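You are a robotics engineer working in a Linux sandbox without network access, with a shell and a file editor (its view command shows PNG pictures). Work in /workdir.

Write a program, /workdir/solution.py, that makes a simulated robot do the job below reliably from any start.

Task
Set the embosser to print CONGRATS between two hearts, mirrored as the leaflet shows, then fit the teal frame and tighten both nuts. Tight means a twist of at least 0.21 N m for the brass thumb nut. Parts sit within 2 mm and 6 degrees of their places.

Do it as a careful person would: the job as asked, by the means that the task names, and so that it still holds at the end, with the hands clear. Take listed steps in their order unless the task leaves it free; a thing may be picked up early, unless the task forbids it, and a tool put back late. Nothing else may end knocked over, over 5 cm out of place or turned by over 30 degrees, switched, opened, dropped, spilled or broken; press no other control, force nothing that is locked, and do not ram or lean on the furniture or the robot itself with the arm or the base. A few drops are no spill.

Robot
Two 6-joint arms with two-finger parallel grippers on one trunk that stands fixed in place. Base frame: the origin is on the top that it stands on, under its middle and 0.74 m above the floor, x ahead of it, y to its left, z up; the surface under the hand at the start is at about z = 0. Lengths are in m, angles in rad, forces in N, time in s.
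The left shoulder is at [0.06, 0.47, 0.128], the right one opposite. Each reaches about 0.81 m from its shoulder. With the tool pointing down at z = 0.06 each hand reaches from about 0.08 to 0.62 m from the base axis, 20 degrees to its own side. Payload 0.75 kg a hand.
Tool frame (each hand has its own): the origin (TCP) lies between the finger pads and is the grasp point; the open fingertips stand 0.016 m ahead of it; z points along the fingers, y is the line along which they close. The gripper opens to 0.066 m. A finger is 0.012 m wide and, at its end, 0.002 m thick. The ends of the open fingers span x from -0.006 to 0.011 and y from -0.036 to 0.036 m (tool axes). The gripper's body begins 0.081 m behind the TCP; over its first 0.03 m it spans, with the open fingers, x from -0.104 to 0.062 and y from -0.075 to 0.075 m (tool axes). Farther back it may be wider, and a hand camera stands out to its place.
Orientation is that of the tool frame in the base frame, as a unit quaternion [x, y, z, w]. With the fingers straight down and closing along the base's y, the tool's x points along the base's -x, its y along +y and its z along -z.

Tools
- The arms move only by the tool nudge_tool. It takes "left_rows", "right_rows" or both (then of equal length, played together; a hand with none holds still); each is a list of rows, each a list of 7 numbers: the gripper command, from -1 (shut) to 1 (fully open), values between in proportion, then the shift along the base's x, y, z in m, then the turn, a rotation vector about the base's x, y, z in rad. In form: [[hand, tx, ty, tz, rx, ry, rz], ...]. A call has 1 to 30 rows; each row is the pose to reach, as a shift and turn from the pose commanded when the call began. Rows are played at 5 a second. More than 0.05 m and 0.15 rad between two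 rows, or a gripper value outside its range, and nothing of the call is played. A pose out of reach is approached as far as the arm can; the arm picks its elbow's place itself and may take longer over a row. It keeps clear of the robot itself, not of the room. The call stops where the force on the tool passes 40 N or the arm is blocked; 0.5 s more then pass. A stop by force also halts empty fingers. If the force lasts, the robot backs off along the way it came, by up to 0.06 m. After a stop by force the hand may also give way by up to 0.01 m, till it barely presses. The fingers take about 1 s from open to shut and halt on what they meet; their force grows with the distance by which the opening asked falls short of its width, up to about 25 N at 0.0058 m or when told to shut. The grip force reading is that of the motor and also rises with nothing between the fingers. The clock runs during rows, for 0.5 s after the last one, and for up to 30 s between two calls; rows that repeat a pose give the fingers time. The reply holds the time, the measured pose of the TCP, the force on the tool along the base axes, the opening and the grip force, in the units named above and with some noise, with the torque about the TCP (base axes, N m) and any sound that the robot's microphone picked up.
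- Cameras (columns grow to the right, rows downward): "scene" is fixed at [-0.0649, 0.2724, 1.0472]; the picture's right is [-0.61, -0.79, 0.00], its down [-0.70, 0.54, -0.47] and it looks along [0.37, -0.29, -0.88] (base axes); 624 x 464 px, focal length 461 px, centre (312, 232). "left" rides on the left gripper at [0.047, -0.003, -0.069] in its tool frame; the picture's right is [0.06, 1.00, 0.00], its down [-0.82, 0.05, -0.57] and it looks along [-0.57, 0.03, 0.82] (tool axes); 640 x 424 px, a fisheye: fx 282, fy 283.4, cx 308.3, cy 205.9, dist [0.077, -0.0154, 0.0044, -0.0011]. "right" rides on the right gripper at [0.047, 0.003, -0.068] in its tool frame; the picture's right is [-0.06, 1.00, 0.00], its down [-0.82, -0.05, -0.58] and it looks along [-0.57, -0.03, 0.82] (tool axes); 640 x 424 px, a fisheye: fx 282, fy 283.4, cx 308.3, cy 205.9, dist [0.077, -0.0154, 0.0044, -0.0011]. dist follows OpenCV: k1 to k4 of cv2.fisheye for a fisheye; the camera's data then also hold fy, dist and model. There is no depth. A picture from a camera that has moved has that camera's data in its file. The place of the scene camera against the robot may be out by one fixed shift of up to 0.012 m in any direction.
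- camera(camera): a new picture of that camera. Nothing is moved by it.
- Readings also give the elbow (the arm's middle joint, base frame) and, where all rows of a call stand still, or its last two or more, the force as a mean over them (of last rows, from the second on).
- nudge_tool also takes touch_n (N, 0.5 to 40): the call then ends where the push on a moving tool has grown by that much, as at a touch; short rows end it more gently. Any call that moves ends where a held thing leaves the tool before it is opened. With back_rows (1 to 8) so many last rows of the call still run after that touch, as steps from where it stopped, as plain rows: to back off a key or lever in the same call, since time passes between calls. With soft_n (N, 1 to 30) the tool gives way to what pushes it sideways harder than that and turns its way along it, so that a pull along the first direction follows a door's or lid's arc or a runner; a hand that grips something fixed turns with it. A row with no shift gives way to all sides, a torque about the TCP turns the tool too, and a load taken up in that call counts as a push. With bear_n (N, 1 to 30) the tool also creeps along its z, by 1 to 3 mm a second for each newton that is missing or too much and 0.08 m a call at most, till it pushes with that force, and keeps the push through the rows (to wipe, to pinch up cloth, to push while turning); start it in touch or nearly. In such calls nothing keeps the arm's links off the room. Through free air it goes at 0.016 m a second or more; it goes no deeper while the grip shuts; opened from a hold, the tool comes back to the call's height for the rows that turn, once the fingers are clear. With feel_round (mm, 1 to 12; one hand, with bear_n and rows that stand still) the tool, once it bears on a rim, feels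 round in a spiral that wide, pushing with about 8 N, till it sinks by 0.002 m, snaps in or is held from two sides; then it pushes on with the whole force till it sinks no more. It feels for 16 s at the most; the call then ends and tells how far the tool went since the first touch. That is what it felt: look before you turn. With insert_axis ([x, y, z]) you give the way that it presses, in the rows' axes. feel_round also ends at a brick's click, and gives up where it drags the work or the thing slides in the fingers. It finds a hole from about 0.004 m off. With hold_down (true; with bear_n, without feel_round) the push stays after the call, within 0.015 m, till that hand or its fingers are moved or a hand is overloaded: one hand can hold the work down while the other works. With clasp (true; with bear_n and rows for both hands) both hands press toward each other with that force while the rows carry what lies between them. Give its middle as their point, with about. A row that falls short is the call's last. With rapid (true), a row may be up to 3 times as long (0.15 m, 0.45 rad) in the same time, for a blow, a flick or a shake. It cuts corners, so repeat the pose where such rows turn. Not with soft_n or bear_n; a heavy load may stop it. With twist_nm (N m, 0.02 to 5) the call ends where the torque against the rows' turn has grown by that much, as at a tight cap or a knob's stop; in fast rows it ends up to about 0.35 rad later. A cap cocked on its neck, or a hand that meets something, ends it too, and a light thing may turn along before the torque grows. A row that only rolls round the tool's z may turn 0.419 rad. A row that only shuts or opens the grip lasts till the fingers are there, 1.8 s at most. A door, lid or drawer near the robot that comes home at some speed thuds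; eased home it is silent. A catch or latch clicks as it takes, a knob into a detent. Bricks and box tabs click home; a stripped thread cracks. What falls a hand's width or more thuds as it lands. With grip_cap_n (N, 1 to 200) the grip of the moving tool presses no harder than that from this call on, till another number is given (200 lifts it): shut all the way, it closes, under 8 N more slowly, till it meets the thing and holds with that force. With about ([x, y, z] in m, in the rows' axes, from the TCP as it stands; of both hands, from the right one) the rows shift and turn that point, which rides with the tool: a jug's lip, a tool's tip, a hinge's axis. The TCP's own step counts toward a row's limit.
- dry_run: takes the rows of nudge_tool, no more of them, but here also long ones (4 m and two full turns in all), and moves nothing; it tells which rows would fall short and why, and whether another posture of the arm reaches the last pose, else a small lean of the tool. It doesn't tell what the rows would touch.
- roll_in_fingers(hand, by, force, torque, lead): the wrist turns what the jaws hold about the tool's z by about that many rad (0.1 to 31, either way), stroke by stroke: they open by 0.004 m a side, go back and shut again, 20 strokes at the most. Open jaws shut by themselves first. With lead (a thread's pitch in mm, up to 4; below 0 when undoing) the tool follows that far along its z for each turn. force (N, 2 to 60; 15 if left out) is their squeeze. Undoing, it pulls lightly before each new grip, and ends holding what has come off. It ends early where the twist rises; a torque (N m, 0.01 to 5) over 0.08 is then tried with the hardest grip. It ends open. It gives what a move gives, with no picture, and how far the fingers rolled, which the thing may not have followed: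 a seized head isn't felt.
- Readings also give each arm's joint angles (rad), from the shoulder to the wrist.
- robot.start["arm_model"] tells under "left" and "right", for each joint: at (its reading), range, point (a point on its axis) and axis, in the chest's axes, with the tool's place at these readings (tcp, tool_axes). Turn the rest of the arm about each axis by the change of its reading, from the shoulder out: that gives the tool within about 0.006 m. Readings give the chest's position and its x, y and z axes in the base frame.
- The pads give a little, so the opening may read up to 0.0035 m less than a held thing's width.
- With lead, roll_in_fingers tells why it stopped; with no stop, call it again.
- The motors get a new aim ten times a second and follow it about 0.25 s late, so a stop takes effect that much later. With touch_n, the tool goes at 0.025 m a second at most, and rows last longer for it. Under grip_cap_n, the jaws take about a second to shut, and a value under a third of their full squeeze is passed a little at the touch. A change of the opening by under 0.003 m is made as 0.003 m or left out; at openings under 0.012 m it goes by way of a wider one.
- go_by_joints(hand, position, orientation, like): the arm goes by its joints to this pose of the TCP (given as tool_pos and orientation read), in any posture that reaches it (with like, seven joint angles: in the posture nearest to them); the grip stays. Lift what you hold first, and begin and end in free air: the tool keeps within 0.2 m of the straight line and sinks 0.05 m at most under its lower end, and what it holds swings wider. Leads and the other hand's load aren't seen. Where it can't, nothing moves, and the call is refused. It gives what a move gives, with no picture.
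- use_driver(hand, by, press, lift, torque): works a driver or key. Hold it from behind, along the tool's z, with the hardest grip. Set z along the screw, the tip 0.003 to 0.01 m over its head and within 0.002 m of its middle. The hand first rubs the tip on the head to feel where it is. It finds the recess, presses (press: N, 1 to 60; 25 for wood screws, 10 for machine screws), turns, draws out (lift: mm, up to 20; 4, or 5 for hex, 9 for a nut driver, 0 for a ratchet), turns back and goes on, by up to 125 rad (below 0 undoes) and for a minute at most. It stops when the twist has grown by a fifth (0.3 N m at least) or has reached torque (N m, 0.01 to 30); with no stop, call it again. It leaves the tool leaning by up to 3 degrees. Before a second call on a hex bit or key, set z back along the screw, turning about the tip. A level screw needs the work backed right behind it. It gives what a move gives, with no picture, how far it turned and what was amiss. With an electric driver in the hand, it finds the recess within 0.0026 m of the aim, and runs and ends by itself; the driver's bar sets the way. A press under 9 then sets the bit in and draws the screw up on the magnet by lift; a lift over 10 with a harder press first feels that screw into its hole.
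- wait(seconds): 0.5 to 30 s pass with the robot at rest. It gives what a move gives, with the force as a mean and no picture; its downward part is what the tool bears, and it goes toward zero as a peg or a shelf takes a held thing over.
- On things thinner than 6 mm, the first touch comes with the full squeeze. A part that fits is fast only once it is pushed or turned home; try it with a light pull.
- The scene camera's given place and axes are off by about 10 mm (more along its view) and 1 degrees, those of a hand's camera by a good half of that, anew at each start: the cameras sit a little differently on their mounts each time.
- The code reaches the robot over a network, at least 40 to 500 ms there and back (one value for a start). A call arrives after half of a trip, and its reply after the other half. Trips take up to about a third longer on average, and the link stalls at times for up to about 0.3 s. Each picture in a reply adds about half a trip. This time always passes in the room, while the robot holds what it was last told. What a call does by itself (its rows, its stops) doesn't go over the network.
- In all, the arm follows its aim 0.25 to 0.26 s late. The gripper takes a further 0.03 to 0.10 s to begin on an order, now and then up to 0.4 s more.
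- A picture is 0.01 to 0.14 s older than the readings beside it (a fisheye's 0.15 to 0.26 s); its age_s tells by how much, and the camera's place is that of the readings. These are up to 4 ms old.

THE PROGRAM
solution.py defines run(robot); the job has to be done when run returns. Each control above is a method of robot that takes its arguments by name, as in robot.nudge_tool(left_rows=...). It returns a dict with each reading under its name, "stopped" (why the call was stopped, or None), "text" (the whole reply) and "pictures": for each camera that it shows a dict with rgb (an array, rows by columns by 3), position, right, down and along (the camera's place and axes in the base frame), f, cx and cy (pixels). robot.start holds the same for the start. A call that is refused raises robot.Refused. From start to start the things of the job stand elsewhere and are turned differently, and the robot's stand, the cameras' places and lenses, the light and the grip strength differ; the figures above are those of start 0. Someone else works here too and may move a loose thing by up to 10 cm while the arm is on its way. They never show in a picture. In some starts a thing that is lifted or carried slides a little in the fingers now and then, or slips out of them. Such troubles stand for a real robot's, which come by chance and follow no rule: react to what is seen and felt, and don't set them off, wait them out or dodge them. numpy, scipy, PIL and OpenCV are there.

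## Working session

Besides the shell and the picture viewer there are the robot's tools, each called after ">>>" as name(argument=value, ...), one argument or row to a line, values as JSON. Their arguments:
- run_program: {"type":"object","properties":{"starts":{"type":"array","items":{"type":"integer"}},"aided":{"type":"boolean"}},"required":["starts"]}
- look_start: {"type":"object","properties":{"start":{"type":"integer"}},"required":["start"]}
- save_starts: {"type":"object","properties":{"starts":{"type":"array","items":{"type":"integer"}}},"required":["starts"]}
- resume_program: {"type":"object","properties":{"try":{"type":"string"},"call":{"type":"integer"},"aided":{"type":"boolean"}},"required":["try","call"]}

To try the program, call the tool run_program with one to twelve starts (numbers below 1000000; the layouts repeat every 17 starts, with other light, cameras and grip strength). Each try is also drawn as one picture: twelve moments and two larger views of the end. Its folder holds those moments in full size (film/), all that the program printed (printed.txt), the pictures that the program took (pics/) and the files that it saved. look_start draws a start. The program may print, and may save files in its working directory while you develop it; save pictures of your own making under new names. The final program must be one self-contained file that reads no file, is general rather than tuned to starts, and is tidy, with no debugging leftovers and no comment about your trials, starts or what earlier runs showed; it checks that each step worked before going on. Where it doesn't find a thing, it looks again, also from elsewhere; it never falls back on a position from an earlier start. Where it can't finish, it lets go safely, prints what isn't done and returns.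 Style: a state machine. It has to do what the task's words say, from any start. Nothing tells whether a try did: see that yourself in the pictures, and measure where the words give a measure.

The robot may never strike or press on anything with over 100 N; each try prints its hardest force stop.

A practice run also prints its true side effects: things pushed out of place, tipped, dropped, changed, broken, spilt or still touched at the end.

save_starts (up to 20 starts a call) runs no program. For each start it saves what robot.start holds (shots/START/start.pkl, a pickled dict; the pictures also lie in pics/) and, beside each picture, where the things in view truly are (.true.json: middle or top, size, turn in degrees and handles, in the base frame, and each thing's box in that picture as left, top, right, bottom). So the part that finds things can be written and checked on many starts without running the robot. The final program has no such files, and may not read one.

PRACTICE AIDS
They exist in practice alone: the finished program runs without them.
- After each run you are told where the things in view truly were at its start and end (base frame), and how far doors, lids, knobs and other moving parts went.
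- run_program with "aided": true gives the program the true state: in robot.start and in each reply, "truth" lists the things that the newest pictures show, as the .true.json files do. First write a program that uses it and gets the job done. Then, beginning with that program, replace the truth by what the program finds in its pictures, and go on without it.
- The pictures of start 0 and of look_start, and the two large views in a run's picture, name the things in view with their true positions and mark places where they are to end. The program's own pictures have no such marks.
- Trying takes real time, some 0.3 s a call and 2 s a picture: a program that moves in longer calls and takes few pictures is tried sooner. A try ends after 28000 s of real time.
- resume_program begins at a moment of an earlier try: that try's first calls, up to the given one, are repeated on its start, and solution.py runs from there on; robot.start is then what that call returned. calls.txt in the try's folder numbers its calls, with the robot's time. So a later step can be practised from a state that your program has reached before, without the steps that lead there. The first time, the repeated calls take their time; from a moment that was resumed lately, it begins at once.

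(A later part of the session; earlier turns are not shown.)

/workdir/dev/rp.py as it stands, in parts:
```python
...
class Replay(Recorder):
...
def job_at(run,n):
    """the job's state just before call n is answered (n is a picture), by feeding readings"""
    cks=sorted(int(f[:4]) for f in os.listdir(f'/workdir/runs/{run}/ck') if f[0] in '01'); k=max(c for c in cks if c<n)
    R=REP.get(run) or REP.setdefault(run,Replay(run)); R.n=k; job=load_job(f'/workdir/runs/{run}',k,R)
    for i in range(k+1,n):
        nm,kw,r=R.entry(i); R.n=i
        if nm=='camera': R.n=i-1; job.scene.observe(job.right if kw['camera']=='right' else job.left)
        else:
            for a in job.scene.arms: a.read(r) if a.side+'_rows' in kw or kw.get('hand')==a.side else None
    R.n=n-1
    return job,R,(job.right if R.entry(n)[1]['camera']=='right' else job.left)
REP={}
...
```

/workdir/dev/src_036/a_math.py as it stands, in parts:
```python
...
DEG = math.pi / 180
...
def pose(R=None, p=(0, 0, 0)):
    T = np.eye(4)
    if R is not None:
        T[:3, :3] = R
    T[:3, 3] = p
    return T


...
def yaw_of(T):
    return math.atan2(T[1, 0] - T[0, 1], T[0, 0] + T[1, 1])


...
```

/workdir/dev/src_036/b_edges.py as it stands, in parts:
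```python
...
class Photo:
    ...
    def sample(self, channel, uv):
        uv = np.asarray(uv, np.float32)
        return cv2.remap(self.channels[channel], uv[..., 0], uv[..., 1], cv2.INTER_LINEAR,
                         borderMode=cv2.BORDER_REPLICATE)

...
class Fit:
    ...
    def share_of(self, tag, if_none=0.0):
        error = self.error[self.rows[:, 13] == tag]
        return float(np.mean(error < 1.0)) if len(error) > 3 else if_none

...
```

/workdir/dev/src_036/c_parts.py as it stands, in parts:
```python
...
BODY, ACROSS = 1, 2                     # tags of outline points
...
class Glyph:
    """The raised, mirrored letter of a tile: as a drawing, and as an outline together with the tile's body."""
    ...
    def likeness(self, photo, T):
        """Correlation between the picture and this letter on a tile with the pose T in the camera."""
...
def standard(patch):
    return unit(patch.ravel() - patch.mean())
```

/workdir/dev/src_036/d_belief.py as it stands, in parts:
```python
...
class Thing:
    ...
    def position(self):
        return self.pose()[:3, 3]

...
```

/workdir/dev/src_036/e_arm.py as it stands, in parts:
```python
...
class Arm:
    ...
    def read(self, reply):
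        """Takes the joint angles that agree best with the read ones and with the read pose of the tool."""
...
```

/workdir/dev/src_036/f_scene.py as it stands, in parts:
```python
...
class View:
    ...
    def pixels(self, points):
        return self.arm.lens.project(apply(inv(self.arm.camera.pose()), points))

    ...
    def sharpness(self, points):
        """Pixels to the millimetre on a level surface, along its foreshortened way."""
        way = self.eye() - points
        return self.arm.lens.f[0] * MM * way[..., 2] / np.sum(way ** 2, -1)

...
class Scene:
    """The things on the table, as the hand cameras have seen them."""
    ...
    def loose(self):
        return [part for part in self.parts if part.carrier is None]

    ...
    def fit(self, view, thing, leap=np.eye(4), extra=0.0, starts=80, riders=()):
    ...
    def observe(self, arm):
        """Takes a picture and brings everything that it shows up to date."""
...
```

View /workdir/dev/b.png

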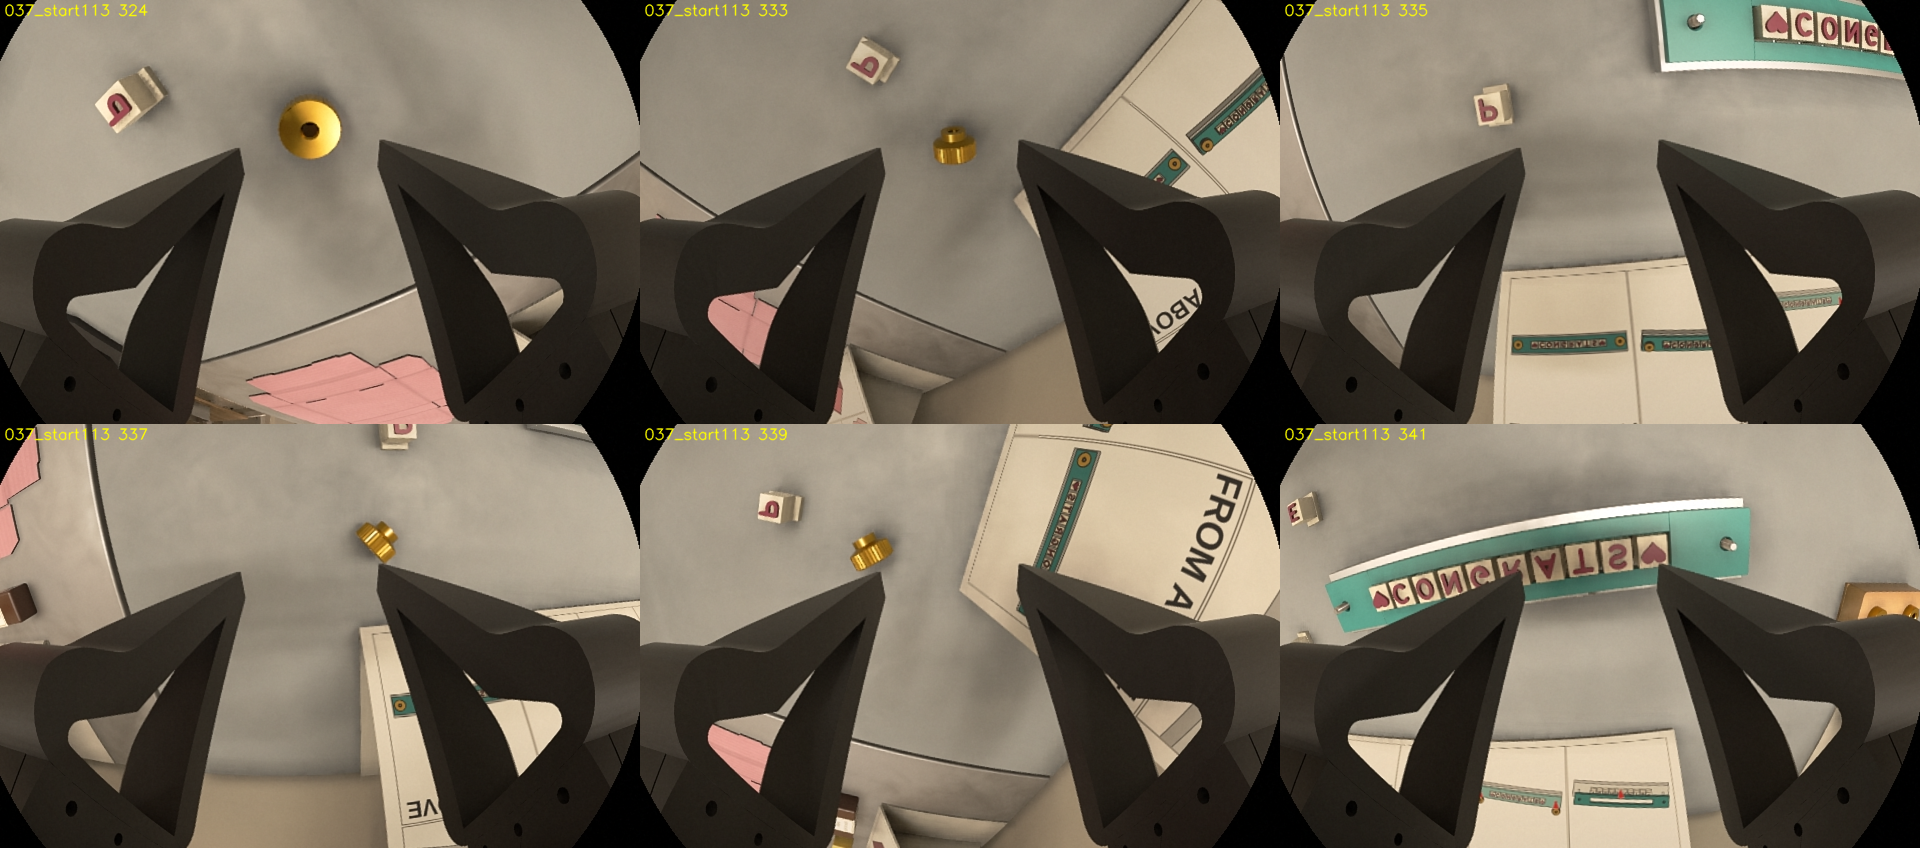

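```bash
cd /workdir; cat src/b_edges.py src/c_parts.py src/d_belief.py
```

```text
# ---------------------------------------------------------------- pictures and outline fitting

class Lens:
    """The fisheye of a hand camera."""

    def __init__(self, picture):
        self.f = np.array([picture["f"], picture.get("fy", picture["f"])], float)
        self.c = np.array([picture["cx"], picture["cy"]], float)
        self.k = np.array(picture["dist"], float)
        self.shape = picture["rgb"].shape[:2]
        v, u = np.mgrid[:self.shape[0], :self.shape[1]]
        self.grid = self.rays(np.stack([u, v], -1)).astype(np.float32)
        self.inside = self.grid[..., 2] > math.cos(60 * DEG)

    def _bend(self, t):
        t2 = t * t
        return 1 + t2 * (self.k[0] + t2 * (self.k[1] + t2 * (self.k[2] + t2 * self.k[3])))

    def project(self, X):
        r = np.hypot(X[..., 0], X[..., 1]) + 1e-12
        t = np.minimum(np.arctan2(r, X[..., 2]), 1.6)
        return X[..., :2] * (t * self._bend(t) / r)[..., None] * self.f + self.c

    def rays(self, uv):
        xy = (np.asarray(uv, float) - self.c) / self.f
        bent = np.linalg.norm(xy, axis=-1) + 1e-12
        t = bent
        for _ in range(10):
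            t = bent / self._bend(t)
        return np.concatenate([xy * (np.sin(t) / bent)[..., None], np.cos(t)[..., None]], -1)


class Photo:
    """A white-balanced picture with one channel for each colour that matters."""

    def __init__(self, rgb, lens):
        self.lens = lens
        img = cv2.GaussianBlur(rgb.astype(np.float32), (0, 0), 0.6)
        some = img[::4, ::4][lens.inside[::4, ::4]]
        top = some.max(1)
        grey = some[(top > 0.55 * np.percentile(top, 75)) & (top < 250)]
        chroma = np.log(grey[:, [0, 2]] + 1) - np.log(grey[:, 1:2] + 1)
        cast = np.median(chroma, 0)
        for radius in (0.15, 0.08, 0.05):
            near = np.linalg.norm(chroma - cast, axis=1) < radius
            if near.any():
                cast = np.median(chroma[near], 0)
        level = np.median(grey[:, 1])
        balanced = img / (np.exp([cast[0], 0, cast[1]]) * level).astype(np.float32)
        red, green, blue = np.log(balanced + 0.08).transpose(2, 0, 1)
        yellow, glare = (red + green) / 2 - blue, self._glare(img)
        self.channels = {"light": np.log(balanced.mean(2) + 0.25), "red": red - 1.3 * green + 0.3 * blue,
                         "teal": (green + blue) / 2 - red, "yellow": yellow,
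                         "yellow or glare": np.maximum(yellow, 0.9 * glare - 0.1),
                         "brass": np.maximum(balanced @ np.float32([0.6, 0.4, -1]), 1.4 * glare - 1)}
        self.clear = lens.inside.copy()

    @staticmethod
    def _glare(img):
        """Where polished brass may be too bright to show its colour: small patches that are burnt out."""
        bright = img[..., :2].min(2)
        around = cv2.resize(cv2.medianBlur(bright[::8, ::8].astype(np.uint8), 17), bright.shape[::-1])
        floor = around.clip(233, 247).astype(np.float32) + 3
        return np.clip((bright - floor) / (0.75 * (255 - floor)), 0, 1) * (around < 247)

    def sample(self, channel, uv):
        uv = np.asarray(uv, np.float32)
        return cv2.remap(self.channels[channel], uv[..., 0], uv[..., 1], cv2.INTER_LINEAR,
                         borderMode=cv2.BORDER_REPLICATE)

    def shows(self, uv):
        h, w = self.clear.shape
        u, v = np.round(uv[..., 0]).astype(int), np.round(uv[..., 1]).astype(int)
        return (u > 1) & (u < w - 2) & (v > 1) & (v < h - 2) & self.clear[v.clip(0, h - 1), u.clip(0, w - 1)]


CHANNELS = ("light", "red", "teal", "brass")
BLEED = np.array([0, 0, 0, 0.6])        # pixels by which a bright ground eats into an edge of each channel


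class Outline:
    """Sample points on the edges of a part, in its own frame.

    Each has its tangent, the way along which the channel rises (zero if either way may),
    and a face that must look at the camera. Boxes (low and high corner) hide what lies behind them.
    """

    def __init__(self, boxes=()):
        self.rows = np.zeros((0, 14))
        self.boxes = [(np.eye(4), np.array(lo, float), np.array(hi, float)) for lo, hi in boxes]

    def add(self, points, tangents, rising=(0, 0, 0), face=(0, 0, 0), channel="light", tag=0):
        rows = np.zeros((len(points), 14))
        rows[:, 0:3], rows[:, 3:6], rows[:, 6:9], rows[:, 9:12] = points, unit(tangents), rising, unit(face)
        rows[:, 12], rows[:, 13] = CHANNELS.index(channel), tag
        self.rows = np.vstack([self.rows, rows])

    def line(self, a, b, pitch, *args, trim=1.2 * MM, **kwargs):
        a, b = np.array(a, float), np.array(b, float)
        length = np.linalg.norm(b - a)
        count = max(1, round((length - 2 * trim) / pitch))
        along = (trim + (np.arange(count) + 0.5) / count * (length - 2 * trim)) / length
        self.add(a + along[:, None] * (b - a), b - a, *args, **kwargs)

    def circle(self, centre, radius, count, outward, **kwargs):
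        angles = np.arange(count) * 2 * math.pi / count
        out = np.stack([np.cos(angles), np.sin(angles), 0 * angles], 1)
        self.add(np.array(centre) + radius * out, np.cross(UP, out), outward * out, **kwargs)

    def joined(self, other, T=np.eye(4)):
        both = Outline()
        rows = other.rows.copy()
        rows[:, :12] = (rows[:, :12].reshape(-1, 4, 3) @ T[:3, :3].T).reshape(-1, 12)
        rows[:, :3] += T[:3, 3]
        both.rows = np.vstack([self.rows, rows])
        both.boxes = self.boxes + moved_boxes(other.boxes, T)
        return both


def moved_boxes(boxes, T):
    return [(T @ B, lo, hi) for B, lo, hi in boxes]


def hidden(points, eye, boxes, grow=0.0):
    """Which points lie behind one of the boxes, seen from the eye."""
    out = np.zeros(len(points), bool)
    for B, lo, hi in boxes:
        back = inv(B)
        start = apply(back, points)
        way = apply(back, eye) - start
        way[np.abs(way) < 1e-9] = 1e-9
        a, b = (lo - grow - start) / way, (hi + grow - start) / way
        enter, leave = np.minimum(a, b).max(1), np.maximum(a, b).min(1)
        out |= (enter < leave) & (leave > 0) & (enter < 1)
    return out


class Fit:
    """Result of an outline fit: the pose in the camera, how firmly and which way the edges pull, and what matched."""

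    def __init__(self, T, info, pull, rows, error):
        self.T, self.info, self.pull, self.rows, self.error = T, info, pull, rows, error
        self.count = int(np.sum(error < 1.0))
        self.share = self.count / max(len(error), 1)

    def share_of(self, tag, if_none=0.0):
        error = self.error[self.rows[:, 13] == tag]
        return float(np.mean(error < 1.0)) if len(error) > 3 else if_none

    def turned(self, angle):
        """The same fit, for a part that looks alike when it is turned by this angle."""
        turn = flat(0, 0, angle)
        A = adjoint(turn)
        return Fit(self.T @ turn, A.T @ self.info @ A, A.T @ self.pull, self.rows, self.error)


def edge_candidates(photo, outline, T, reach, blockers, far):
    """For each visible outline point: the edges along its normal, and how a small step moves it there."""
    rows, eye = outline.rows, inv(T)[:3, 3]
    to_eye = eye - rows[:, :3]
    uv = photo.lens.project(apply(T, rows[:, :3]))
    keep = photo.shows(uv) & (np.sum(unit(to_eye) * rows[:, 9:12], 1) >= np.where(rows[:, 9:12].any(1), 0.06, -1))
    keep &= np.linalg.norm(to_eye, axis=1) < far
    keep[keep] = ~hidden(rows[keep, :3], eye, outline.boxes, -0.15 * MM)
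    keep[keep] = ~hidden(rows[keep, :3], eye, blockers, 1.2 * MM)
    rows, uv = rows[keep], uv[keep]
    if len(rows) < 6:
        return None
    points = rows[:, :3]
    flow = np.stack([(photo.lens.project(apply(T, points + 1e-5 * axis)) - uv) / 1e-5 for axis in np.eye(3)], -1)
    tangent = unit(np.einsum("nij,nj->ni", flow, rows[:, 3:6]))
    normal = tangent[:, ::-1] * [-1, 1]
    across = np.einsum("ni,nij->nj", normal, flow)
    sign = np.sign(np.sum(across * rows[:, 6:9], 1))
    s = np.arange(-reach - 1.5, reach + 1.6, 0.5)
    slope = np.zeros((len(rows), len(s) - 4))
    for index in np.unique(rows[:, 12]):
        mine = rows[:, 12] == index
        line = uv[mine, None] + normal[mine, None] * s[:, None]
        profile = sum(photo.sample(CHANNELS[int(index)], line + side * tangent[mine, None]) for side in (-1.2, 0, 1.2))
        slope[mine] = (profile[:, 4:] + profile[:, 3:-1] - profile[:, 1:-3] - profile[:, :-4]) / 9
    slope = np.where(sign[:, None] == 0, np.abs(slope), slope * sign[:, None])
    before, here, after = slope[:, :-2], slope[:, 1:-1], slope[:, 2:]
    peaks = np.where((here > before) & (here >= after) & (here > 0.008), here, 0)
    place = s[3:-3] + 0.25 * (before - after) / np.minimum(before - 2 * here + after, -1e-9)
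    place -= (sign * BLEED[rows[:, 12].astype(int)])[:, None]
    best = np.argsort(-peaks, 1)[:, :4]
    peaks, place = np.take_along_axis(peaks, best, 1), np.take_along_axis(place, best, 1)
    weight = peaks / (peaks + 0.02) * np.sqrt(peaks / (peaks[:, :1] + 1e-9))
    return rows, np.hstack([across, np.cross(points, across)]), np.where(peaks > 0, place, 1e3), weight


def fit_outline(photo, outline, T, cov, blockers=(), far=0.6, starts=60):
    """Finds a part near the pose T (in the camera), which is uncertain by cov (in the part's axes)."""
    prior = np.linalg.inv(cov)
    rng = np.random.default_rng(0)
    total = np.zeros(6)
    found = edge_candidates(photo, outline, T, 1, blockers, far)
    if found is None:
        return None
    wide = float(np.clip(2.5 * np.sqrt(np.percentile(np.einsum("ni,ij,nj->n", found[1], cov, found[1]), 80)), 3, 40))
    for reach, tries, widths in ((wide, starts, np.geomspace(max(wide / 4, 1.5), 1.0, 9)),
                                 (max(3.0, wide / 4), 1, (1.5, 1.0, 1.0, 0.7)), (2.5, 1, (0.7, 0.6, 0.5, 0.5))):
        found = edge_candidates(photo, outline, T @ step_to_pose(total), round(reach), blockers, far)
        if found is None:
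            return None
        rows, J, place, weight = found
        outer = (J[:, :, None] * J[:, None, :]).reshape(len(J), 36)
        steps = rng.standard_normal((tries, 6)) @ np.linalg.cholesky(cov).T
        steps[0] = 0
        for width in widths:
            miss = place - (steps @ J.T)[..., None]
            pull = weight / (1 + (miss / width) ** 2) ** 2
            trust = pull / (pull.sum(2, keepdims=True) + 0.1) / (2 * width ** 2)
            info = (trust.sum(2) @ outer).reshape(-1, 6, 6)
            force = (trust * miss).sum(2) @ J - (steps + total) @ prior
            steps = steps + np.linalg.solve(info + prior, force[..., None])[..., 0]
        miss = place - (steps @ J.T)[..., None]
        score = (weight / (1 + miss ** 2)).max(2).sum(1)
        best = int(np.argmax(score - 0.5 * np.einsum("mi,ij,mj->m", steps + total, prior, steps + total)))
        total = pose_to_step(step_to_pose(total) @ step_to_pose(steps[best]))
    return Fit(T @ step_to_pose(total), info[best], prior @ total, rows, np.abs(miss[best]).min(1))



# ---------------------------------------------------------------- the shapes of the parts

WORD = "♥CONGRATS♥"                     # mirrored: it runs from the robot's right to its left
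RAIL_TOP, POCKET_FLOOR, POCKET_PITCH = 20 * MM, 13.6 * MM, 20.97 * MM
STUD_X, STUD_TOP = 143 * MM, 42 * MM
FRAME_HEIGHT, NUT_HEIGHT = 10 * MM, 18 * MM
NUT_REST = 6 * MM                       # how high over the frame a nut rests before it is turned
LETTER_FOOT, LETTER_TOP = 23.9 * MM, 26 * MM
PAGE_LEAN = 34 * DEG
BODY, ACROSS = 1, 2                     # tags of outline points


def mm(*values):
    return np.array(values, float) * MM


TILE_BOXES = [(mm(-8.8, -9.5, 0), mm(8.8, 9.5, 23.1)), (mm(-8.8, -13.7, 0), mm(8.8, 13.7, 5.6))]


def pocket(index):
    return shift((4.5 - index) * POCKET_PITCH, 0, POCKET_FLOOR)


def rail_outline():
    rail = Outline([(mm(-162, -28, 0), mm(162, 28, 13))] + [(mm(x - 3, -3, 20), mm(x + 3, 3, 41)) for x in (-143, 143)])
    for s in (-1, 1):
        rail.line(mm(-161.6, s * 27.5, 20), mm(161.6, s * 27.5, 20), 5 * MM, -s * Y_AXIS)
        rail.line(mm(s * 161.6, -27.5, 20), mm(s * 161.6, 27.5, 20), 5 * MM, -s * X_AXIS, tag=ACROSS)
        for index in range(len(WORD)):
            x = pocket(index)[0, 3] / MM
            rail.line(mm(x - 9.8, s * 14.45, 20), mm(x + 9.8, s * 14.45, 20), 5 * MM, s * Y_AXIS, -s * Y_AXIS)
            rail.line(mm(x + s * 9.8, -14.45, 20), mm(x + s * 9.8, 14.45, 20), 5 * MM, s * X_AXIS,
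                      0.15 * UP - s * X_AXIS, tag=ACROSS)
        rail.circle((s * STUD_X, 0, STUD_TOP), 2.15 * MM, 8, 0)
    return rail


def frame_outline(bore=3.3 * MM):
    frame = Outline([(mm(-160, -22, 1.5), mm(160, -10.6, 10)), (mm(-160, 10.6, 1.5), mm(160, 22, 10)),
                     (mm(-160, -22, 1.5), mm(-106, 22, 10)), (mm(106, -22, 1.5), mm(160, 22, 10))])
    for s in (-1, 1):
        for a, b, out, pitch, tag in (((-160, s * 21.9), (160, s * 21.9), s * Y_AXIS, 7, BODY),
                                      ((s * 160, -21.9), (s * 160, 21.9), s * X_AXIS, 4, ACROSS),
                                      ((-106, s * 10.55), (106, s * 10.55), -s * Y_AXIS, 7, BODY),
                                      ((s * 106, -10.55), (s * 106, 10.55), -s * X_AXIS, 4, ACROSS)):
            frame.line(mm(*a, 10), mm(*b, 10), pitch * MM, -out, -out, "teal", tag)
            frame.line(mm(*a, 10), mm(*b, 10), pitch * MM, -out, out - 0.1 * UP, "light", tag)
            if out @ mm(*a, 0) > 0:
                frame.line(mm(*a, 0.3), mm(*b, 0.3), pitch * MM, -out, out - 0.1 * UP, "teal", tag)
        frame.circle((s * STUD_X, 0, FRAME_HEIGHT), bore, 10, 1)
    return frame


def nut_outline():
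    nut = Outline([(mm(-9.5, -9.5, 7.5), mm(9.5, 9.5, 17.5))])
    angles = np.arange(48) * 7.5 * DEG
    out = np.stack([np.cos(angles), np.sin(angles), 0 * angles], 1)
    along = np.cross(UP, out)
    nut.add(13.85 * MM * out + 17.7 * MM * UP, along, -out, 0.15 * UP - out, "brass", BODY)
    nut.add(13.3 * MM * out + NUT_HEIGHT * UP, along, 0, out - 0.15 * UP)
    nut.add(13.9 * MM * out + 7.1 * MM * UP, along, -out, out - 0.1 * UP, "brass", BODY)
    nut.circle(17.7 * MM * UP, 3.6 * MM, 10, 0)
    return nut


def leaflet_outline():
    page = pose(rot(X_AXIS * (math.pi / 2 - PAGE_LEAN)))
    sheet = Outline([(mm(-210, 0, -2), mm(210, 320, 0))])
    sheet.line(mm(-210, 2, 0), mm(210, 2, 0), 8 * MM, Y_AXIS)
    for s in (-1, 1):
        sheet.line(mm(s * 210, 2, 0), mm(s * 210, 200, 0), 8 * MM, -s * X_AXIS)
    return Outline().joined(sheet, page)


def finger_outline(opening):
    edges = (((-0.5, 0.1, 14), (-21, 5.8, -42.4), -X_AXIS, 2.5),       # both ends, the light side, the pitch
             ((1.5, 0, 15.7), (10, 0, 15.8), UP, 1.4),
             ((8.5, 5.5, -29.3), (10.7, 6.7, -40.8), -X_AXIS, 2),
             ((11.7, 6.8, -43.5), (18.2, 7.4, -50.3), -X_AXIS, 1.6),
             ((19.1, 7.7, -55.6), (12.1, 7.2, -55.9), UP, 1.4),
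             ((9.5, 1.8, 16.6), (18.6, 21.8, -28.9), X_AXIS, 2.1))
    fingers = Outline()
    for s in (-1, 1):
        for a, b, rising, pitch in edges:
            a, b = [(mm(*end) + opening / 2 * Y_AXIS) * (1, s, 1) for end in (a, b)]
            fingers.line(a, b, pitch * MM, rising, trim=0)
    return fingers


def finger_hulls(opening):
    """Corner points of convex pieces that cover the fingers, in the tool frame."""
    pieces = (((-0.5, 0, 16), (10, 2, 16), (19, 22, -29), (-21, 6, -42)),
              ((19, 22, -29), (28, 35, -50), (28, 8, -50), (21, 6, -37), (-21, 6, -42), (-23, 7, -58), (25, 9, -65)))
    return [(mm(*piece) + opening / 2 * Y_AXIS) * (1, s, 1) for piece in pieces for s in (-1, 1)]


def arc(x, y, a, b, first, last):
    angles = np.linspace(first, last, 40) * DEG
    return list(zip(x + a * np.cos(angles), y + b * np.sin(angles)))


def bowl(width, bottom):
    return [(-4, -6), (-4, 6)] + arc(0.8, (6 + bottom) / 2, width, (6 - bottom) / 2, 90, -90) + [(-4, bottom)]


HEART = arc(3.55, 2.77, 3.55, 3.55, -46, 172) + arc(-3.55, 2.77, 3.55, 3.55, 8, 226) + [(0, -5.7)]
STROKES = {                             # middle lines in mm, as the letters print
    "♥": [],
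    "A": [[(-5, -6), (0, 5.9), (5, -6)], [(-3.5, -2.6), (3.5, -2.6)]],
    "C": [arc(0.4, 0, 5.2, 6, 45, 315)],
    "E": [[(4, 6), (-4, 6), (-4, -6), (4, -6)], [(-4, 0), (3, 0)]],
    "G": [arc(0, 0, 4.9, 5.9, 52, 348) + [(0.8, -1.25)]],
    "N": [[(-4.5, -6), (-4.5, 6), (4.5, -6), (4.5, 6)]],
    "O": [arc(0, 0, 5, 6, 0, 360)],
    "P": [bowl(3.4, -0.8)],
    "R": [bowl(3.2, -0.4), [(0, -0.4), (4.5, -6)]],
    "S": [arc(0, 3, 4.2, 3, 30, 270) + arc(0, -3, 4.2, 3, 90, -150)],
    "T": [[(-4.9, 6), (4.9, 6)], [(0, 6), (0, -5.9)]],
}
SAME_UPSIDE_DOWN = "NOS"


class Glyph:
    """The raised, mirrored letter of a tile: as a drawing, and as an outline together with the tile's body."""

    SIZE, CELL = 240, 0.1 * MM
    PATCH = np.stack([*np.meshgrid(*[np.linspace(-9.3, 9.3, 32) * MM] * 2), np.zeros((32, 32))], -1)

    def __init__(self, letter):
        self.letter = letter
        ink = np.zeros((self.SIZE, self.SIZE), np.uint8)

        def cells(points):
            return np.round((mm(*points) * (-1, 1) / self.CELL + self.SIZE / 2) * 16).astype(np.int32)

        cv2.polylines(ink, [cells(stroke) for stroke in STROKES[letter]], False, 1, 22, shift=4)
        if letter == "♥":
            cv2.fillPoly(ink, [cells(HEART)], 1, shift=4)
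        self.ink = ink.astype(np.float32)
        self.soft = cv2.GaussianBlur(self.ink, (0, 0), 8)
        self.middle = np.r_[(np.argwhere(ink).mean(0)[::-1] - self.SIZE / 2) * self.CELL, 0]
        self.outline = self._body()
        rise = np.gradient(cv2.GaussianBlur(self.ink, (0, 0), 3))
        for contour in cv2.findContours(ink, cv2.RETR_LIST, cv2.CHAIN_APPROX_NONE)[0]:
            for z, every, facing in ((LETTER_TOP, 11, (1, 1, 0.15)), (LETTER_FOOT, 26, (-1, -1, 0))):
                u, v = contour[::every, 0].T
                inward = unit(np.stack([rise[1][v, u], rise[0][v, u], 0.0 * u], 1))
                points = np.stack([u - self.SIZE / 2, v - self.SIZE / 2, 0 * u], 1) * self.CELL + z * UP
                self.outline.add(points, np.cross(UP, inward), inward, (inward + UP) * facing, "red")

    @staticmethod
    def _body():
        body = Outline(TILE_BOXES)
        (x, y, top), (_, foot, rim) = TILE_BOXES[0][1], TILE_BOXES[1][1]
        for s in (-1, 1):
            edges = [((-x, s * y, top), (x, s * y, top)), ((s * x, -y, top), (s * x, y, top)),
                     ((-x, s * foot, rim), (x, s * foot, rim)), ((-x, s * foot, 0), (x, s * foot, 0)),
                     ((s * x, -foot, 0), (s * x, foot, 0))]
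            edges += [((s * x, t * y, rim), (s * x, t * y, top)) for t in (-1, 1)]
            for a, b in edges:
                body.line(a, b, 2.2 * MM, tag=BODY)
        return body

    def drawn(self, points):
        cells = (points[..., :2] / self.CELL + self.SIZE / 2).astype(np.float32)
        return cv2.remap(self.soft, cells[..., 0], cells[..., 1], cv2.INTER_LINEAR)

    def likeness(self, photo, T):
        """Correlation between the picture and this letter on a tile with the pose T in the camera."""
        points = self.PATCH + LETTER_TOP * UP
        ray = points - inv(T)[:3, 3]
        ray /= np.maximum(-ray[..., 2:], 1e-3)
        drawing = np.max([self.drawn(points + ray * depth) for depth in mm(0, 1.1, 2.2)], 0)
        return float(standard(drawing) @ standard(photo.sample("red", photo.lens.project(apply(T, points)))))


def standard(patch):
    return unit(patch.ravel() - patch.mean())


# ---------------------------------------------------------------- what is known of every pose

class Belief:
    """A Kalman filter over the arms' joint errors, the cameras' mounts and the poses of the things."""

    def __init__(self):
        self.cov = np.zeros((0, 0))
        self.members = []

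    def enrol(self, member, cov):
        member.slot = slice(len(self.cov), len(self.cov) + len(cov))
        self.cov = np.pad(self.cov, (0, len(cov)))
        self.cov[member.slot, member.slot] = cov
        self.members.append(member)

    def fade(self, slot, keep, cov):
        """Keeps a share of what is known of some states, and adds doubt to them."""
        self.cov[slot] *= keep
        self.cov[:, slot] *= keep
        self.cov[slot, slot] += cov

    def expect(self, thing, camera):
        """The thing's pose in the camera, and how it depends on the states."""
        T = thing.pose()
        return inv(camera.pose()) @ T, adjoint(inv(T)) @ (thing.sensitivity() - camera.sensitivity())

    def absorb(self, thing, camera, fit, blur=1.0):
        trust = min(1.0, 50 / max(fit.count, 1))
        info, pull = trust * fit.info, trust * fit.pull
        back = adjoint(inv(fit.T))
        noise = blur ** 2 * back @ spread(*mm(0.08, 0.08, 0.08), 0.0007, 0.0007, 0.0007) @ back.T
        applied = np.zeros(len(self.cov))
        for _ in range(3):
            T, H = self.expect(thing, camera)
            cross = self.cov @ H.T
            gain = cross @ np.linalg.inv(np.eye(6) + info @ (noise + H @ cross))
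            change = gain @ (pull + info @ (pose_to_step(inv(T) @ fit.T) + H @ applied))
            for member in self.members:
                member.correct((change - applied)[member.slot])
            applied = change
        self.cov -= gain @ info @ cross.T
        self.cov = (self.cov + self.cov.T) / 2


class Thing:
    """Something rigid, placed relative to its carrier: the table (None), another thing or an arm."""

    def __init__(self, belief, kind, outline, local, cov, carrier=None):
        self.belief, self.kind, self.outline = belief, kind, outline
        self.local, self.carrier = local, carrier
        self.quality = 0.0
        belief.enrol(self, cov)

    def pose(self):
        return self.local if self.carrier is None else self.carrier.pose() @ self.local

    def position(self):
        return self.pose()[:3, 3]

    def boxes(self):
        return moved_boxes(self.outline.boxes, self.pose())

    def sensitivity(self):
        S = np.zeros((6, len(self.belief.cov))) if self.carrier is None else self.carrier.sensitivity()
        S[:, self.slot] = adjoint(self.pose())
        return S

    def correct(self, step):
        self.local = self.local @ step_to_pose(step)

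    def put(self, T, cov, carrier=None):
        """Forgets where it was: it is now at about T in the base frame, and rides on the carrier."""
        self.local, self.carrier = (T if carrier is None else inv(carrier.pose()) @ T), carrier
        self.belief.fade(self.slot, 0, cov)

    def doubt(self, cov):
        self.belief.fade(self.slot, 1, cov)


def on_table(shift_sigma, turn_sigma):
    return spread(shift_sigma, shift_sigma, 0.1 * MM, 0.001, 0.001, turn_sigma)


def anyhow(shift_sigma, turn_sigma):
    return spread(*[shift_sigma] * 3, *[turn_sigma] * 3)
```

```bash
cd /workdir; python3 dev/rp.py 037_start106 2 None 1 -80 2>&1 | tail -5; cat > /tmp/q.py <<'E'
exec(open('/workdir/dev/rp.py').read().split("if __name__")[0])
run='037_start106'
old=Scene._note
def note(s,view,score,kind,outline,fit,T):
    known=[p for p in s.loose() if np.linalg.norm((p.position()-T[:3,3])[:2])<0.014]
    if kind in 'RP' and T[0,3]<0.2: print('  ',kind,round(score,2),'sharp',round(float(view.sharpness(T[:3,3])),2),'share',round(fit.share,2),fit.count,np.round(T[:3,3]*1e3),[(p.kind,round(p.quality,2)) for p in known])
    return old(s,view,score,kind,outline,fit,T)
Scene._note=note
for n in (7,9,11,13,80,92,94): 
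    print(n); job,R,arm=job_at(run,n); job.scene.observe(arm)
E
python3 /tmp/q.py; grep -c "pic" runs/037_start106/trace.txt; grep "\[P\]S" runs/037_start106/trace.txt | cut -c1-120
```

```text
7
   R 0.98 sharp 0.71 share 1.0 127 [ 126. -265.   -1.] []
9
   R 0.98 sharp 0.71 share 1.0 127 [ 126. -265.   -1.] []
   R 0.96 sharp 0.89 share 0.91 111 [ 125. -265.   -0.] [('R', np.float64(0.69))]
11
   R 0.98 sharp 0.71 share 1.0 127 [ 126. -265.   -1.] []
   R 0.96 sharp 0.89 share 0.91 111 [ 125. -265.   -0.] [('R', np.float64(0.69))]
   R 0.96 sharp 1.02 share 0.86 115 [ 125. -264.   -1.] [('R', np.float64(0.86))]
13
   R 0.98 sharp 0.71 share 1.0 127 [ 126. -265.   -1.] []
   R 0.96 sharp 0.89 share 0.91 111 [ 125. -265.   -0.] [('R', np.float64(0.69))]
   R 0.96 sharp 1.02 share 0.86 115 [ 125. -264.   -1.] [('R', np.float64(0.86))]
80
   P 0.83 sharp 1.55 share 0.42 49 [ 127. -265.   -0.] [('R', np.float64(0.98))]
92
94
57
   pic 80 right rail:6/14! frame:11/11! parts TP[n][P]SEAN[O]♥nG
```

View /workdir/dev/a.png

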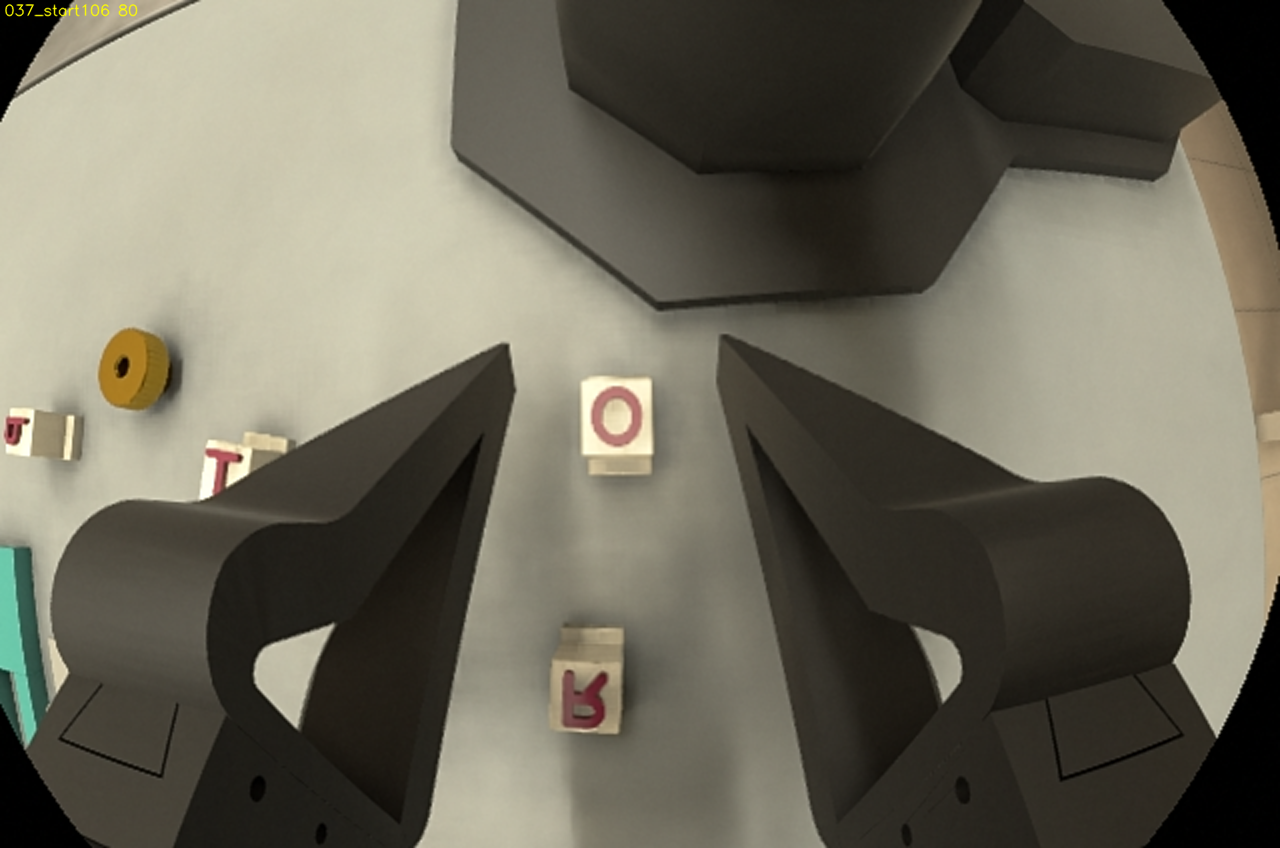

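```bash
cd /workdir; cat > /tmp/q.py <<'E'
exec(open('/workdir/dev/rp.py').read().split("if __name__")[0])
run='037_start106'
job,R,arm=job_at(run,80)
old=Scene._try_pose
def tp(s,view,outline,T,ts):
    fit,T2=old(s,view,outline,T,ts)
    g=[g for g in s.glyphs.values() if g.outline is outline]
    if g and fit: print('   try',g[0].letter,np.round(T[:3,3]*1e3),round(yaw_of(T)/DEG),'->',np.round(T2[:3,3]*1e3,1),round(yaw_of(T2)/DEG),fit.count,round(fit.share,2),round(fit.share_of(BODY),2),round(g[0].likeness(view.photo,fit.T),2))
    return fit,T2
Scene._try_pose=tp
oldr=Scene._read_tile
def rt(s,view,points,z):
    middle=points.mean(0)
    scores = s.templates @ standard(view.photo.sample("red", view.pixels(middle + 1.15 * Glyph.PATCH)))
    print(np.round(middle*1e3),{l:(round(float(x.max()),2),round(s.YAWS[x.argmax()]/DEG)) for l,x in zip(s.glyphs,scores) if x.max()>0.5})
    return oldr(s,view,points,z)
Scene._read_tile=rt
print([(p.kind,np.round(p.position()*1e3),round(yaw_of(p.pose())/DEG)) for p in job.scene.parts if p.kind in 'RO'])
job.scene.observe(arm)
E
python3 /tmp/q.py; diff <(cat dev/src_034/*.py) <(cat src/*.py) | grep -n "Fallen\|odd_spots" | head -20
```

```text
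[('R', array([ 129., -267.,   -0.]), -7), ('O', array([ 115., -336.,   -0.]), 177)]
[ 116. -336.   25.] {'♥': (0.54, 270), 'C': (0.74, 180), 'E': (0.57, 180), 'G': (0.84, 0), 'N': (0.59, 330), 'O': (0.99, 180), 'P': (0.6, 150), 'R': (0.64, 172), 'S': (0.71, 172)}
   try O [ 116. -336.    0.] 180 -> [ 115.7 -336.1   -0.2] 176 116 0.91 0.83 0.99
   try O [ 116. -336.    0.] 180 -> [ 115.7 -336.1   -0.2] 176 116 0.91 0.83 0.99
   try O [ 116. -336.    0.] -158 -> [ 115.7 -336.1   -0.2] 176 114 0.9 0.81 0.99
   try O [ 116. -336.    0.] -136 -> [ 116.2 -336.5    0.2] -138 62 0.45 0.39 0.86
   try O [ 116. -336.    0.] -114 -> [ 115.9 -336.2   -2. ] -99 61 0.48 0.61 0.83
   try O [ 116. -336.    0.] -92 -> [ 116.  -337.    -0.6] -94 70 0.54 0.69 0.75
   try O [ 116. -336.    0.] -70 -> [ 115.  -335.9   -1. ] -64 61 0.48 0.44 0.8
   try O [ 116. -336.    0.] -48 -> [ 115.6 -336.1    0.1] -51 43 0.33 0.28 0.91
   try O [ 116. -336.    0.] -26 -> [ 115.7 -336.1   -0.2] -5 115 0.91 0.84 0.99
   try O [ 116. -336.    0.] -4 -> [ 115.7 -336.1   -0.2] -4 114 0.9 0.83 0.99
[ 128. -266.   25.] {'♥': (0.74, 75), 'A': (0.75, 15), 'C': (0.54, 172), 'E': (0.68, 172), 'G': (0.55, 135), 'N': (0.68, 98), 'P': (0.81, 300), 'R': (0.75, 292), 'S': (0.56, 315), 'T': (0.62, 202)}
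   try P [ 126. -266.    0.] -60 -> [ 126.9 -265.2   -0.5] -58 49 0.42 0.38 0.83
   try R [ 127. -266.    0.] -67 -> [ 126.6 -264.8   -0.2] -78 50 0.4 0.42 0.68
   try A [ 128. -265.    0.] 15 -> [ 127.3 -266.1    0.7] 4 60 0.51 0.64 0.65
16:< class Fallen:
142:<     def odd_spots(self, view, kind):
```

```bash
cd /workdir; cat > dev/reads.py <<'E'
exec(open('/workdir/dev/rp.py').read().split("if __name__")[0])
out=open(sys.argv[1],'w'); cur=[None]
old=Scene._note
def note(s,view,score,kind,outline,fit,T):
    known=[p for p in s.loose() if np.linalg.norm((p.position()-T[:3,3])[:2])<0.014]
    k=known[0] if known else None
    print(cur[0],view.arm.robot.n,kind,round(score,3),round(float(view.sharpness(T[:3,3])),2),round(fit.share,2),fit.count,*np.round(T[:3,3]*1e3),round(yaw_of(T)/DEG),k.kind if k else '-',round(k.quality,2) if k else 0,round(yaw_of(k.pose())/DEG) if k else 0,file=out,flush=True)
    return old(s,view,score,kind,outline,fit,T)
Scene._note=note
for run in sys.argv[2:]:
    cur[0]=run; R=REP.setdefault(run,Replay(run))
    cks=sorted(int(f[:4]) for f in os.listdir(f'/workdir/runs/{run}/ck') if f[0] in '01')
    for a,b in zip(cks[1:],cks[2:]):
        if a>260: break
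        pics=[i for i in range(a+1,b+1) if R.log[i][0]=='camera']
        if pics:
            try: job,_,arm=job_at(run,pics[-1]); job.scene.observe(arm)
            except Exception as e: print('ERR',run,a,repr(e)[:80])
    del REP[run]
E
cp -r src dev/src_037; head -20 dev/lib.py; (OMP_NUM_THREADS=1 python3 dev/reads.py /tmp/reads1.txt $(cd runs; ls -d 037_* 036_*) > /tmp/reads1.log 2>&1 &) ; diff <(cat dev/src_034/*.py) <(cat src/*.py) | sed -n 10,60p; diff <(cat dev/src_034/*.py) <(cat src/*.py) | sed -n 138,175p
```

```text
import glob,os,json,pickle,sys
exec(''.join(open(f).read() for f in sorted(glob.glob('/workdir/src/*.py'))))
np.set_printoptions(precision=3,suppress=True,linewidth=190)
_L={}
def lens_of(p):
    k=(p['f'],p['cx'],p['cy'])
    if k not in _L: _L[k]=Lens(p)
    return _L[k]
def camT(p): return pose(orthonormal([p['right'],p['down'],p['along']]),p['position'])
def toolT(r,h): return pose(Rotation.from_quat(r[h+'_orientation']).as_matrix(),r[h+'_tool_pos'])
def loadpic(f):
    d=json.load(open(f[:-4]+'.json')); d['rgb']=cv2.imread(f)[:,:,::-1].copy(); return d
def big(rgb,sc): return cv2.resize(np.ascontiguousarray(rgb[:,:,::-1]),None,fx=sc,fy=sc,interpolation=cv2.INTER_CUBIC)
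def dots(im,uv,col,sc,r=1):
    for u in np.atleast_2d(uv):
        if np.all(np.abs(u)<5000): cv2.circle(im,tuple(np.round(((u+.5)*sc-.5)*16).astype(int).tolist()),r*16,col,-1,cv2.LINE_AA,4)
def drawfit(im,lens,fit,sc,col=(0,255,0)):
    if fit is None: return
    uv=lens.project(apply(fit.T,fit.rows[:,:3])); dots(im,uv[fit.error<1],col,sc,2); dots(im,uv[fit.error>=1],col,sc,3); dots(im,uv[fit.error>=1],(0,0,255),sc,2)
def sheet(ims,cols,name):
> 
> SEARCH looks for a part that is missing, RELAY sets a part down for a better grip, RECOVER follows a move that
> was stopped, and FINISH takes the hands away.
> """
> 
385,408d397
< class Fallen:
<     """A kind of part as it shows from any side: its outline, and poses about its middle that cover all ways to lie."""
< 
<     def __init__(self, is_nut):
<         if is_nut:
<             self.outline, middle = Outline(), 11 * MM
<             self.outline.boxes = [(flat(0, 0, turn), mm(-r, -r, low), mm(r, r, high)) for turn in (0, 0.52, 1.05)
<                                   for r, low, high in ((9.6, 7.3, 17.6), (5.2, 0.2, 7.3))]
<             for z, radius, count in ((17.7, 13.8, 36), (7.1, 13.9, 36), (0, 7.3, 20), (17.8, 3.6, 10), (0.1, 3.4, 10)):
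<                 self.outline.circle(z * MM * UP, radius * MM, count, 0)
<         else:
<             self.outline, middle = Outline(TILE_BOXES), 11 * MM
<             for lo, hi in TILE_BOXES:
<                 lo = np.r_[lo[:2], 0 if hi[2] < 10 * MM else TILE_BOXES[1][1][2]]
<                 for a, b in itertools.combinations(itertools.product(*zip(lo, hi)), 2):
<                     if np.count_nonzero(np.subtract(a, b)) == 1:
<                         self.outline.line(a, b, 3 * MM)
<         self.poses = []
<         for tilt in np.arange(0, 181, 22.5) * DEG:
<             for heading in np.linspace(0, 2 * math.pi, max(round(14 * math.sin(tilt)), 1), endpoint=False):
<                 for spin in np.arange(1 if is_nut else 6) * 30 * DEG:
<                     self.poses.append(flat(0, 0, heading) @ pose(rot(Y_AXIS * tilt)) @ flat(0, 0, spin, -middle))
< 
< 
419,421c408,413
<     edges = (((-0.5, 0.1, 14), (-21, 5.8, -42.4), -X_AXIS, 2.5), ((1.5, 0, 15.7), (10, 0, 15.8), UP, 1.4),
<              ((8.5, 5.5, -29.3), (10.7, 6.7, -40.8), -X_AXIS, 2), ((11.7, 6.8, -43.5), (18.2, 7.4, -50.3), -X_AXIS, 1.6),
<              ((19.1, 7.7, -55.6), (12.1, 7.2, -55.9), UP, 1.4), ((9.5, 1.8, 16.6), (18.6, 21.8, -28.9), X_AXIS, 2.1))
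---
>     edges = (((-0.5, 0.1, 14), (-21, 5.8, -42.4), -X_AXIS, 2.5),       # both ends, the light side, the pitch
>              ((1.5, 0, 15.7), (10, 0, 15.8), UP, 1.4),
>              ((8.5, 5.5, -29.3), (10.7, 6.7, -40.8), -X_AXIS, 2),
>              ((11.7, 6.8, -43.5), (18.2, 7.4, -50.3), -X_AXIS, 1.6),
>              ((19.1, 7.7, -55.6), (12.1, 7.2, -55.9), UP, 1.4),
>              ((9.5, 1.8, 16.6), (18.6, 21.8, -28.9), X_AXIS, 2.1))
622c614,616
<     return min(2.99 - 0.3 * q[4] - 0.06 * (across + abs(q[3])), 2.85 - 0.15 * q[1] - 0.28 * q[4] - 0.04 * across, 2.77) - q[2]
---
>     at_upper_arm = min(2.99 - 0.3 * q[4] - 0.06 * (across + abs(q[3])), 2.77)
>     at_foot = 2.85 - 0.15 * q[1] - 0.28 * q[4] - 0.04 * across
>     return min(at_upper_arm, at_foot) - q[2]
749,751c743,744
<         if q[2] < self.STRAIGHT_ELBOW or fold_margin(allowed) < -0.08 or np.any(np.abs(q - allowed) > np.eye(6)[5] * roll_slack):
<             return None
<         return allowed
<                  for box in thing.boxes()]
<         fit = fit_outline(view.photo, outline, inv(camera) @ T, about @ cov @ about.T, moved_boxes(boxes, inv(T)), starts=16)
<         return (fit.count * fit.share ** 2, camera @ fit.T, fit) if fit else (0, T, None)
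< 
<     def odd_spots(self, view, kind):
<         known = view.silhouette([corners(box) for thing in self.things() if thing in (*self.parts, self.leaflet) for box in thing.boxes()] +
<                                 [corners(box) for box in self.clutter], 3) | view.silhouette(view.hulls, 6)
<         channels = view.photo.channels
<         light = channels["light"]
<         around = cv2.resize(cv2.medianBlur((light[::8, ::8] * 60 + 100).astype(np.uint8), 15), light.shape[::-1]) / 60 - 100 / 60
<         shiny = view.silhouette([corners(box) for box in moved_boxes(SOLID["rail"], self.rail.pose())], 2)
<         channels["cream"] = (channels["yellow"] + 0.5 * np.maximum(light - around, 0) * ~shiny).astype(np.float32)
<         for rays, _ in view.blobs(*(("yellow or glare", 0.42) if kind == "nut" else ("cream", 0.08)), known, 0):
<             for z in self._supports(view, rays.mean(0), 11 * MM):
<                 middle, width, length, _ = extent(view.on_level(rays, z + 11 * MM))
<                 spot = np.r_[middle, z + 11 * MM]
<                 if width > 14 * MM and length < 50 * MM and view.sharpness(spot) > 0.9:
<                     yield spot
---
>     # -- finding what stands in the way
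1463c1436,1437
<             return min(self.clearance([arm.tool_at(q) for q in path], opening, LETTER_TOP), *(fold_margin(q) / 8 for q in path))
---
>             around = self.clearance([arm.tool_at(q) for q in path], opening, LETTER_TOP)
>             return min(around, min(map(fold_margin, path)) / 8)
1513c1487
<         self.may_be_home = self.verified = self.done = False
---
>         self.may_be_home = self.verified = self.screwed = self.done = False
1520,1522c1494,1495
<         if self.kind == "nut":
<             return np.linalg.norm(off[:2, 3]) < 2.5 * MM and heights.max() < 1.25 * raised + 2 * MM
<         return np.linalg.norm(off[:2, 3]) < 2 * MM and heights.max() < 1.5 * MM and abs(yaw_of(off)) < 6 * DEG
---
>         square = self.kind == "nut" or abs(yaw_of(off)) < 6 * DEG
>         return square and np.linalg.norm(off[:2, 3]) < 2.3 * MM and heights.max() < 1.25 * raised + 2.2 * MM
1648c1621
<     room, q = Room(scene, arm, [nut], alone=True), arm.solve(on_nut(nut, lean), roll_slack=1)
```

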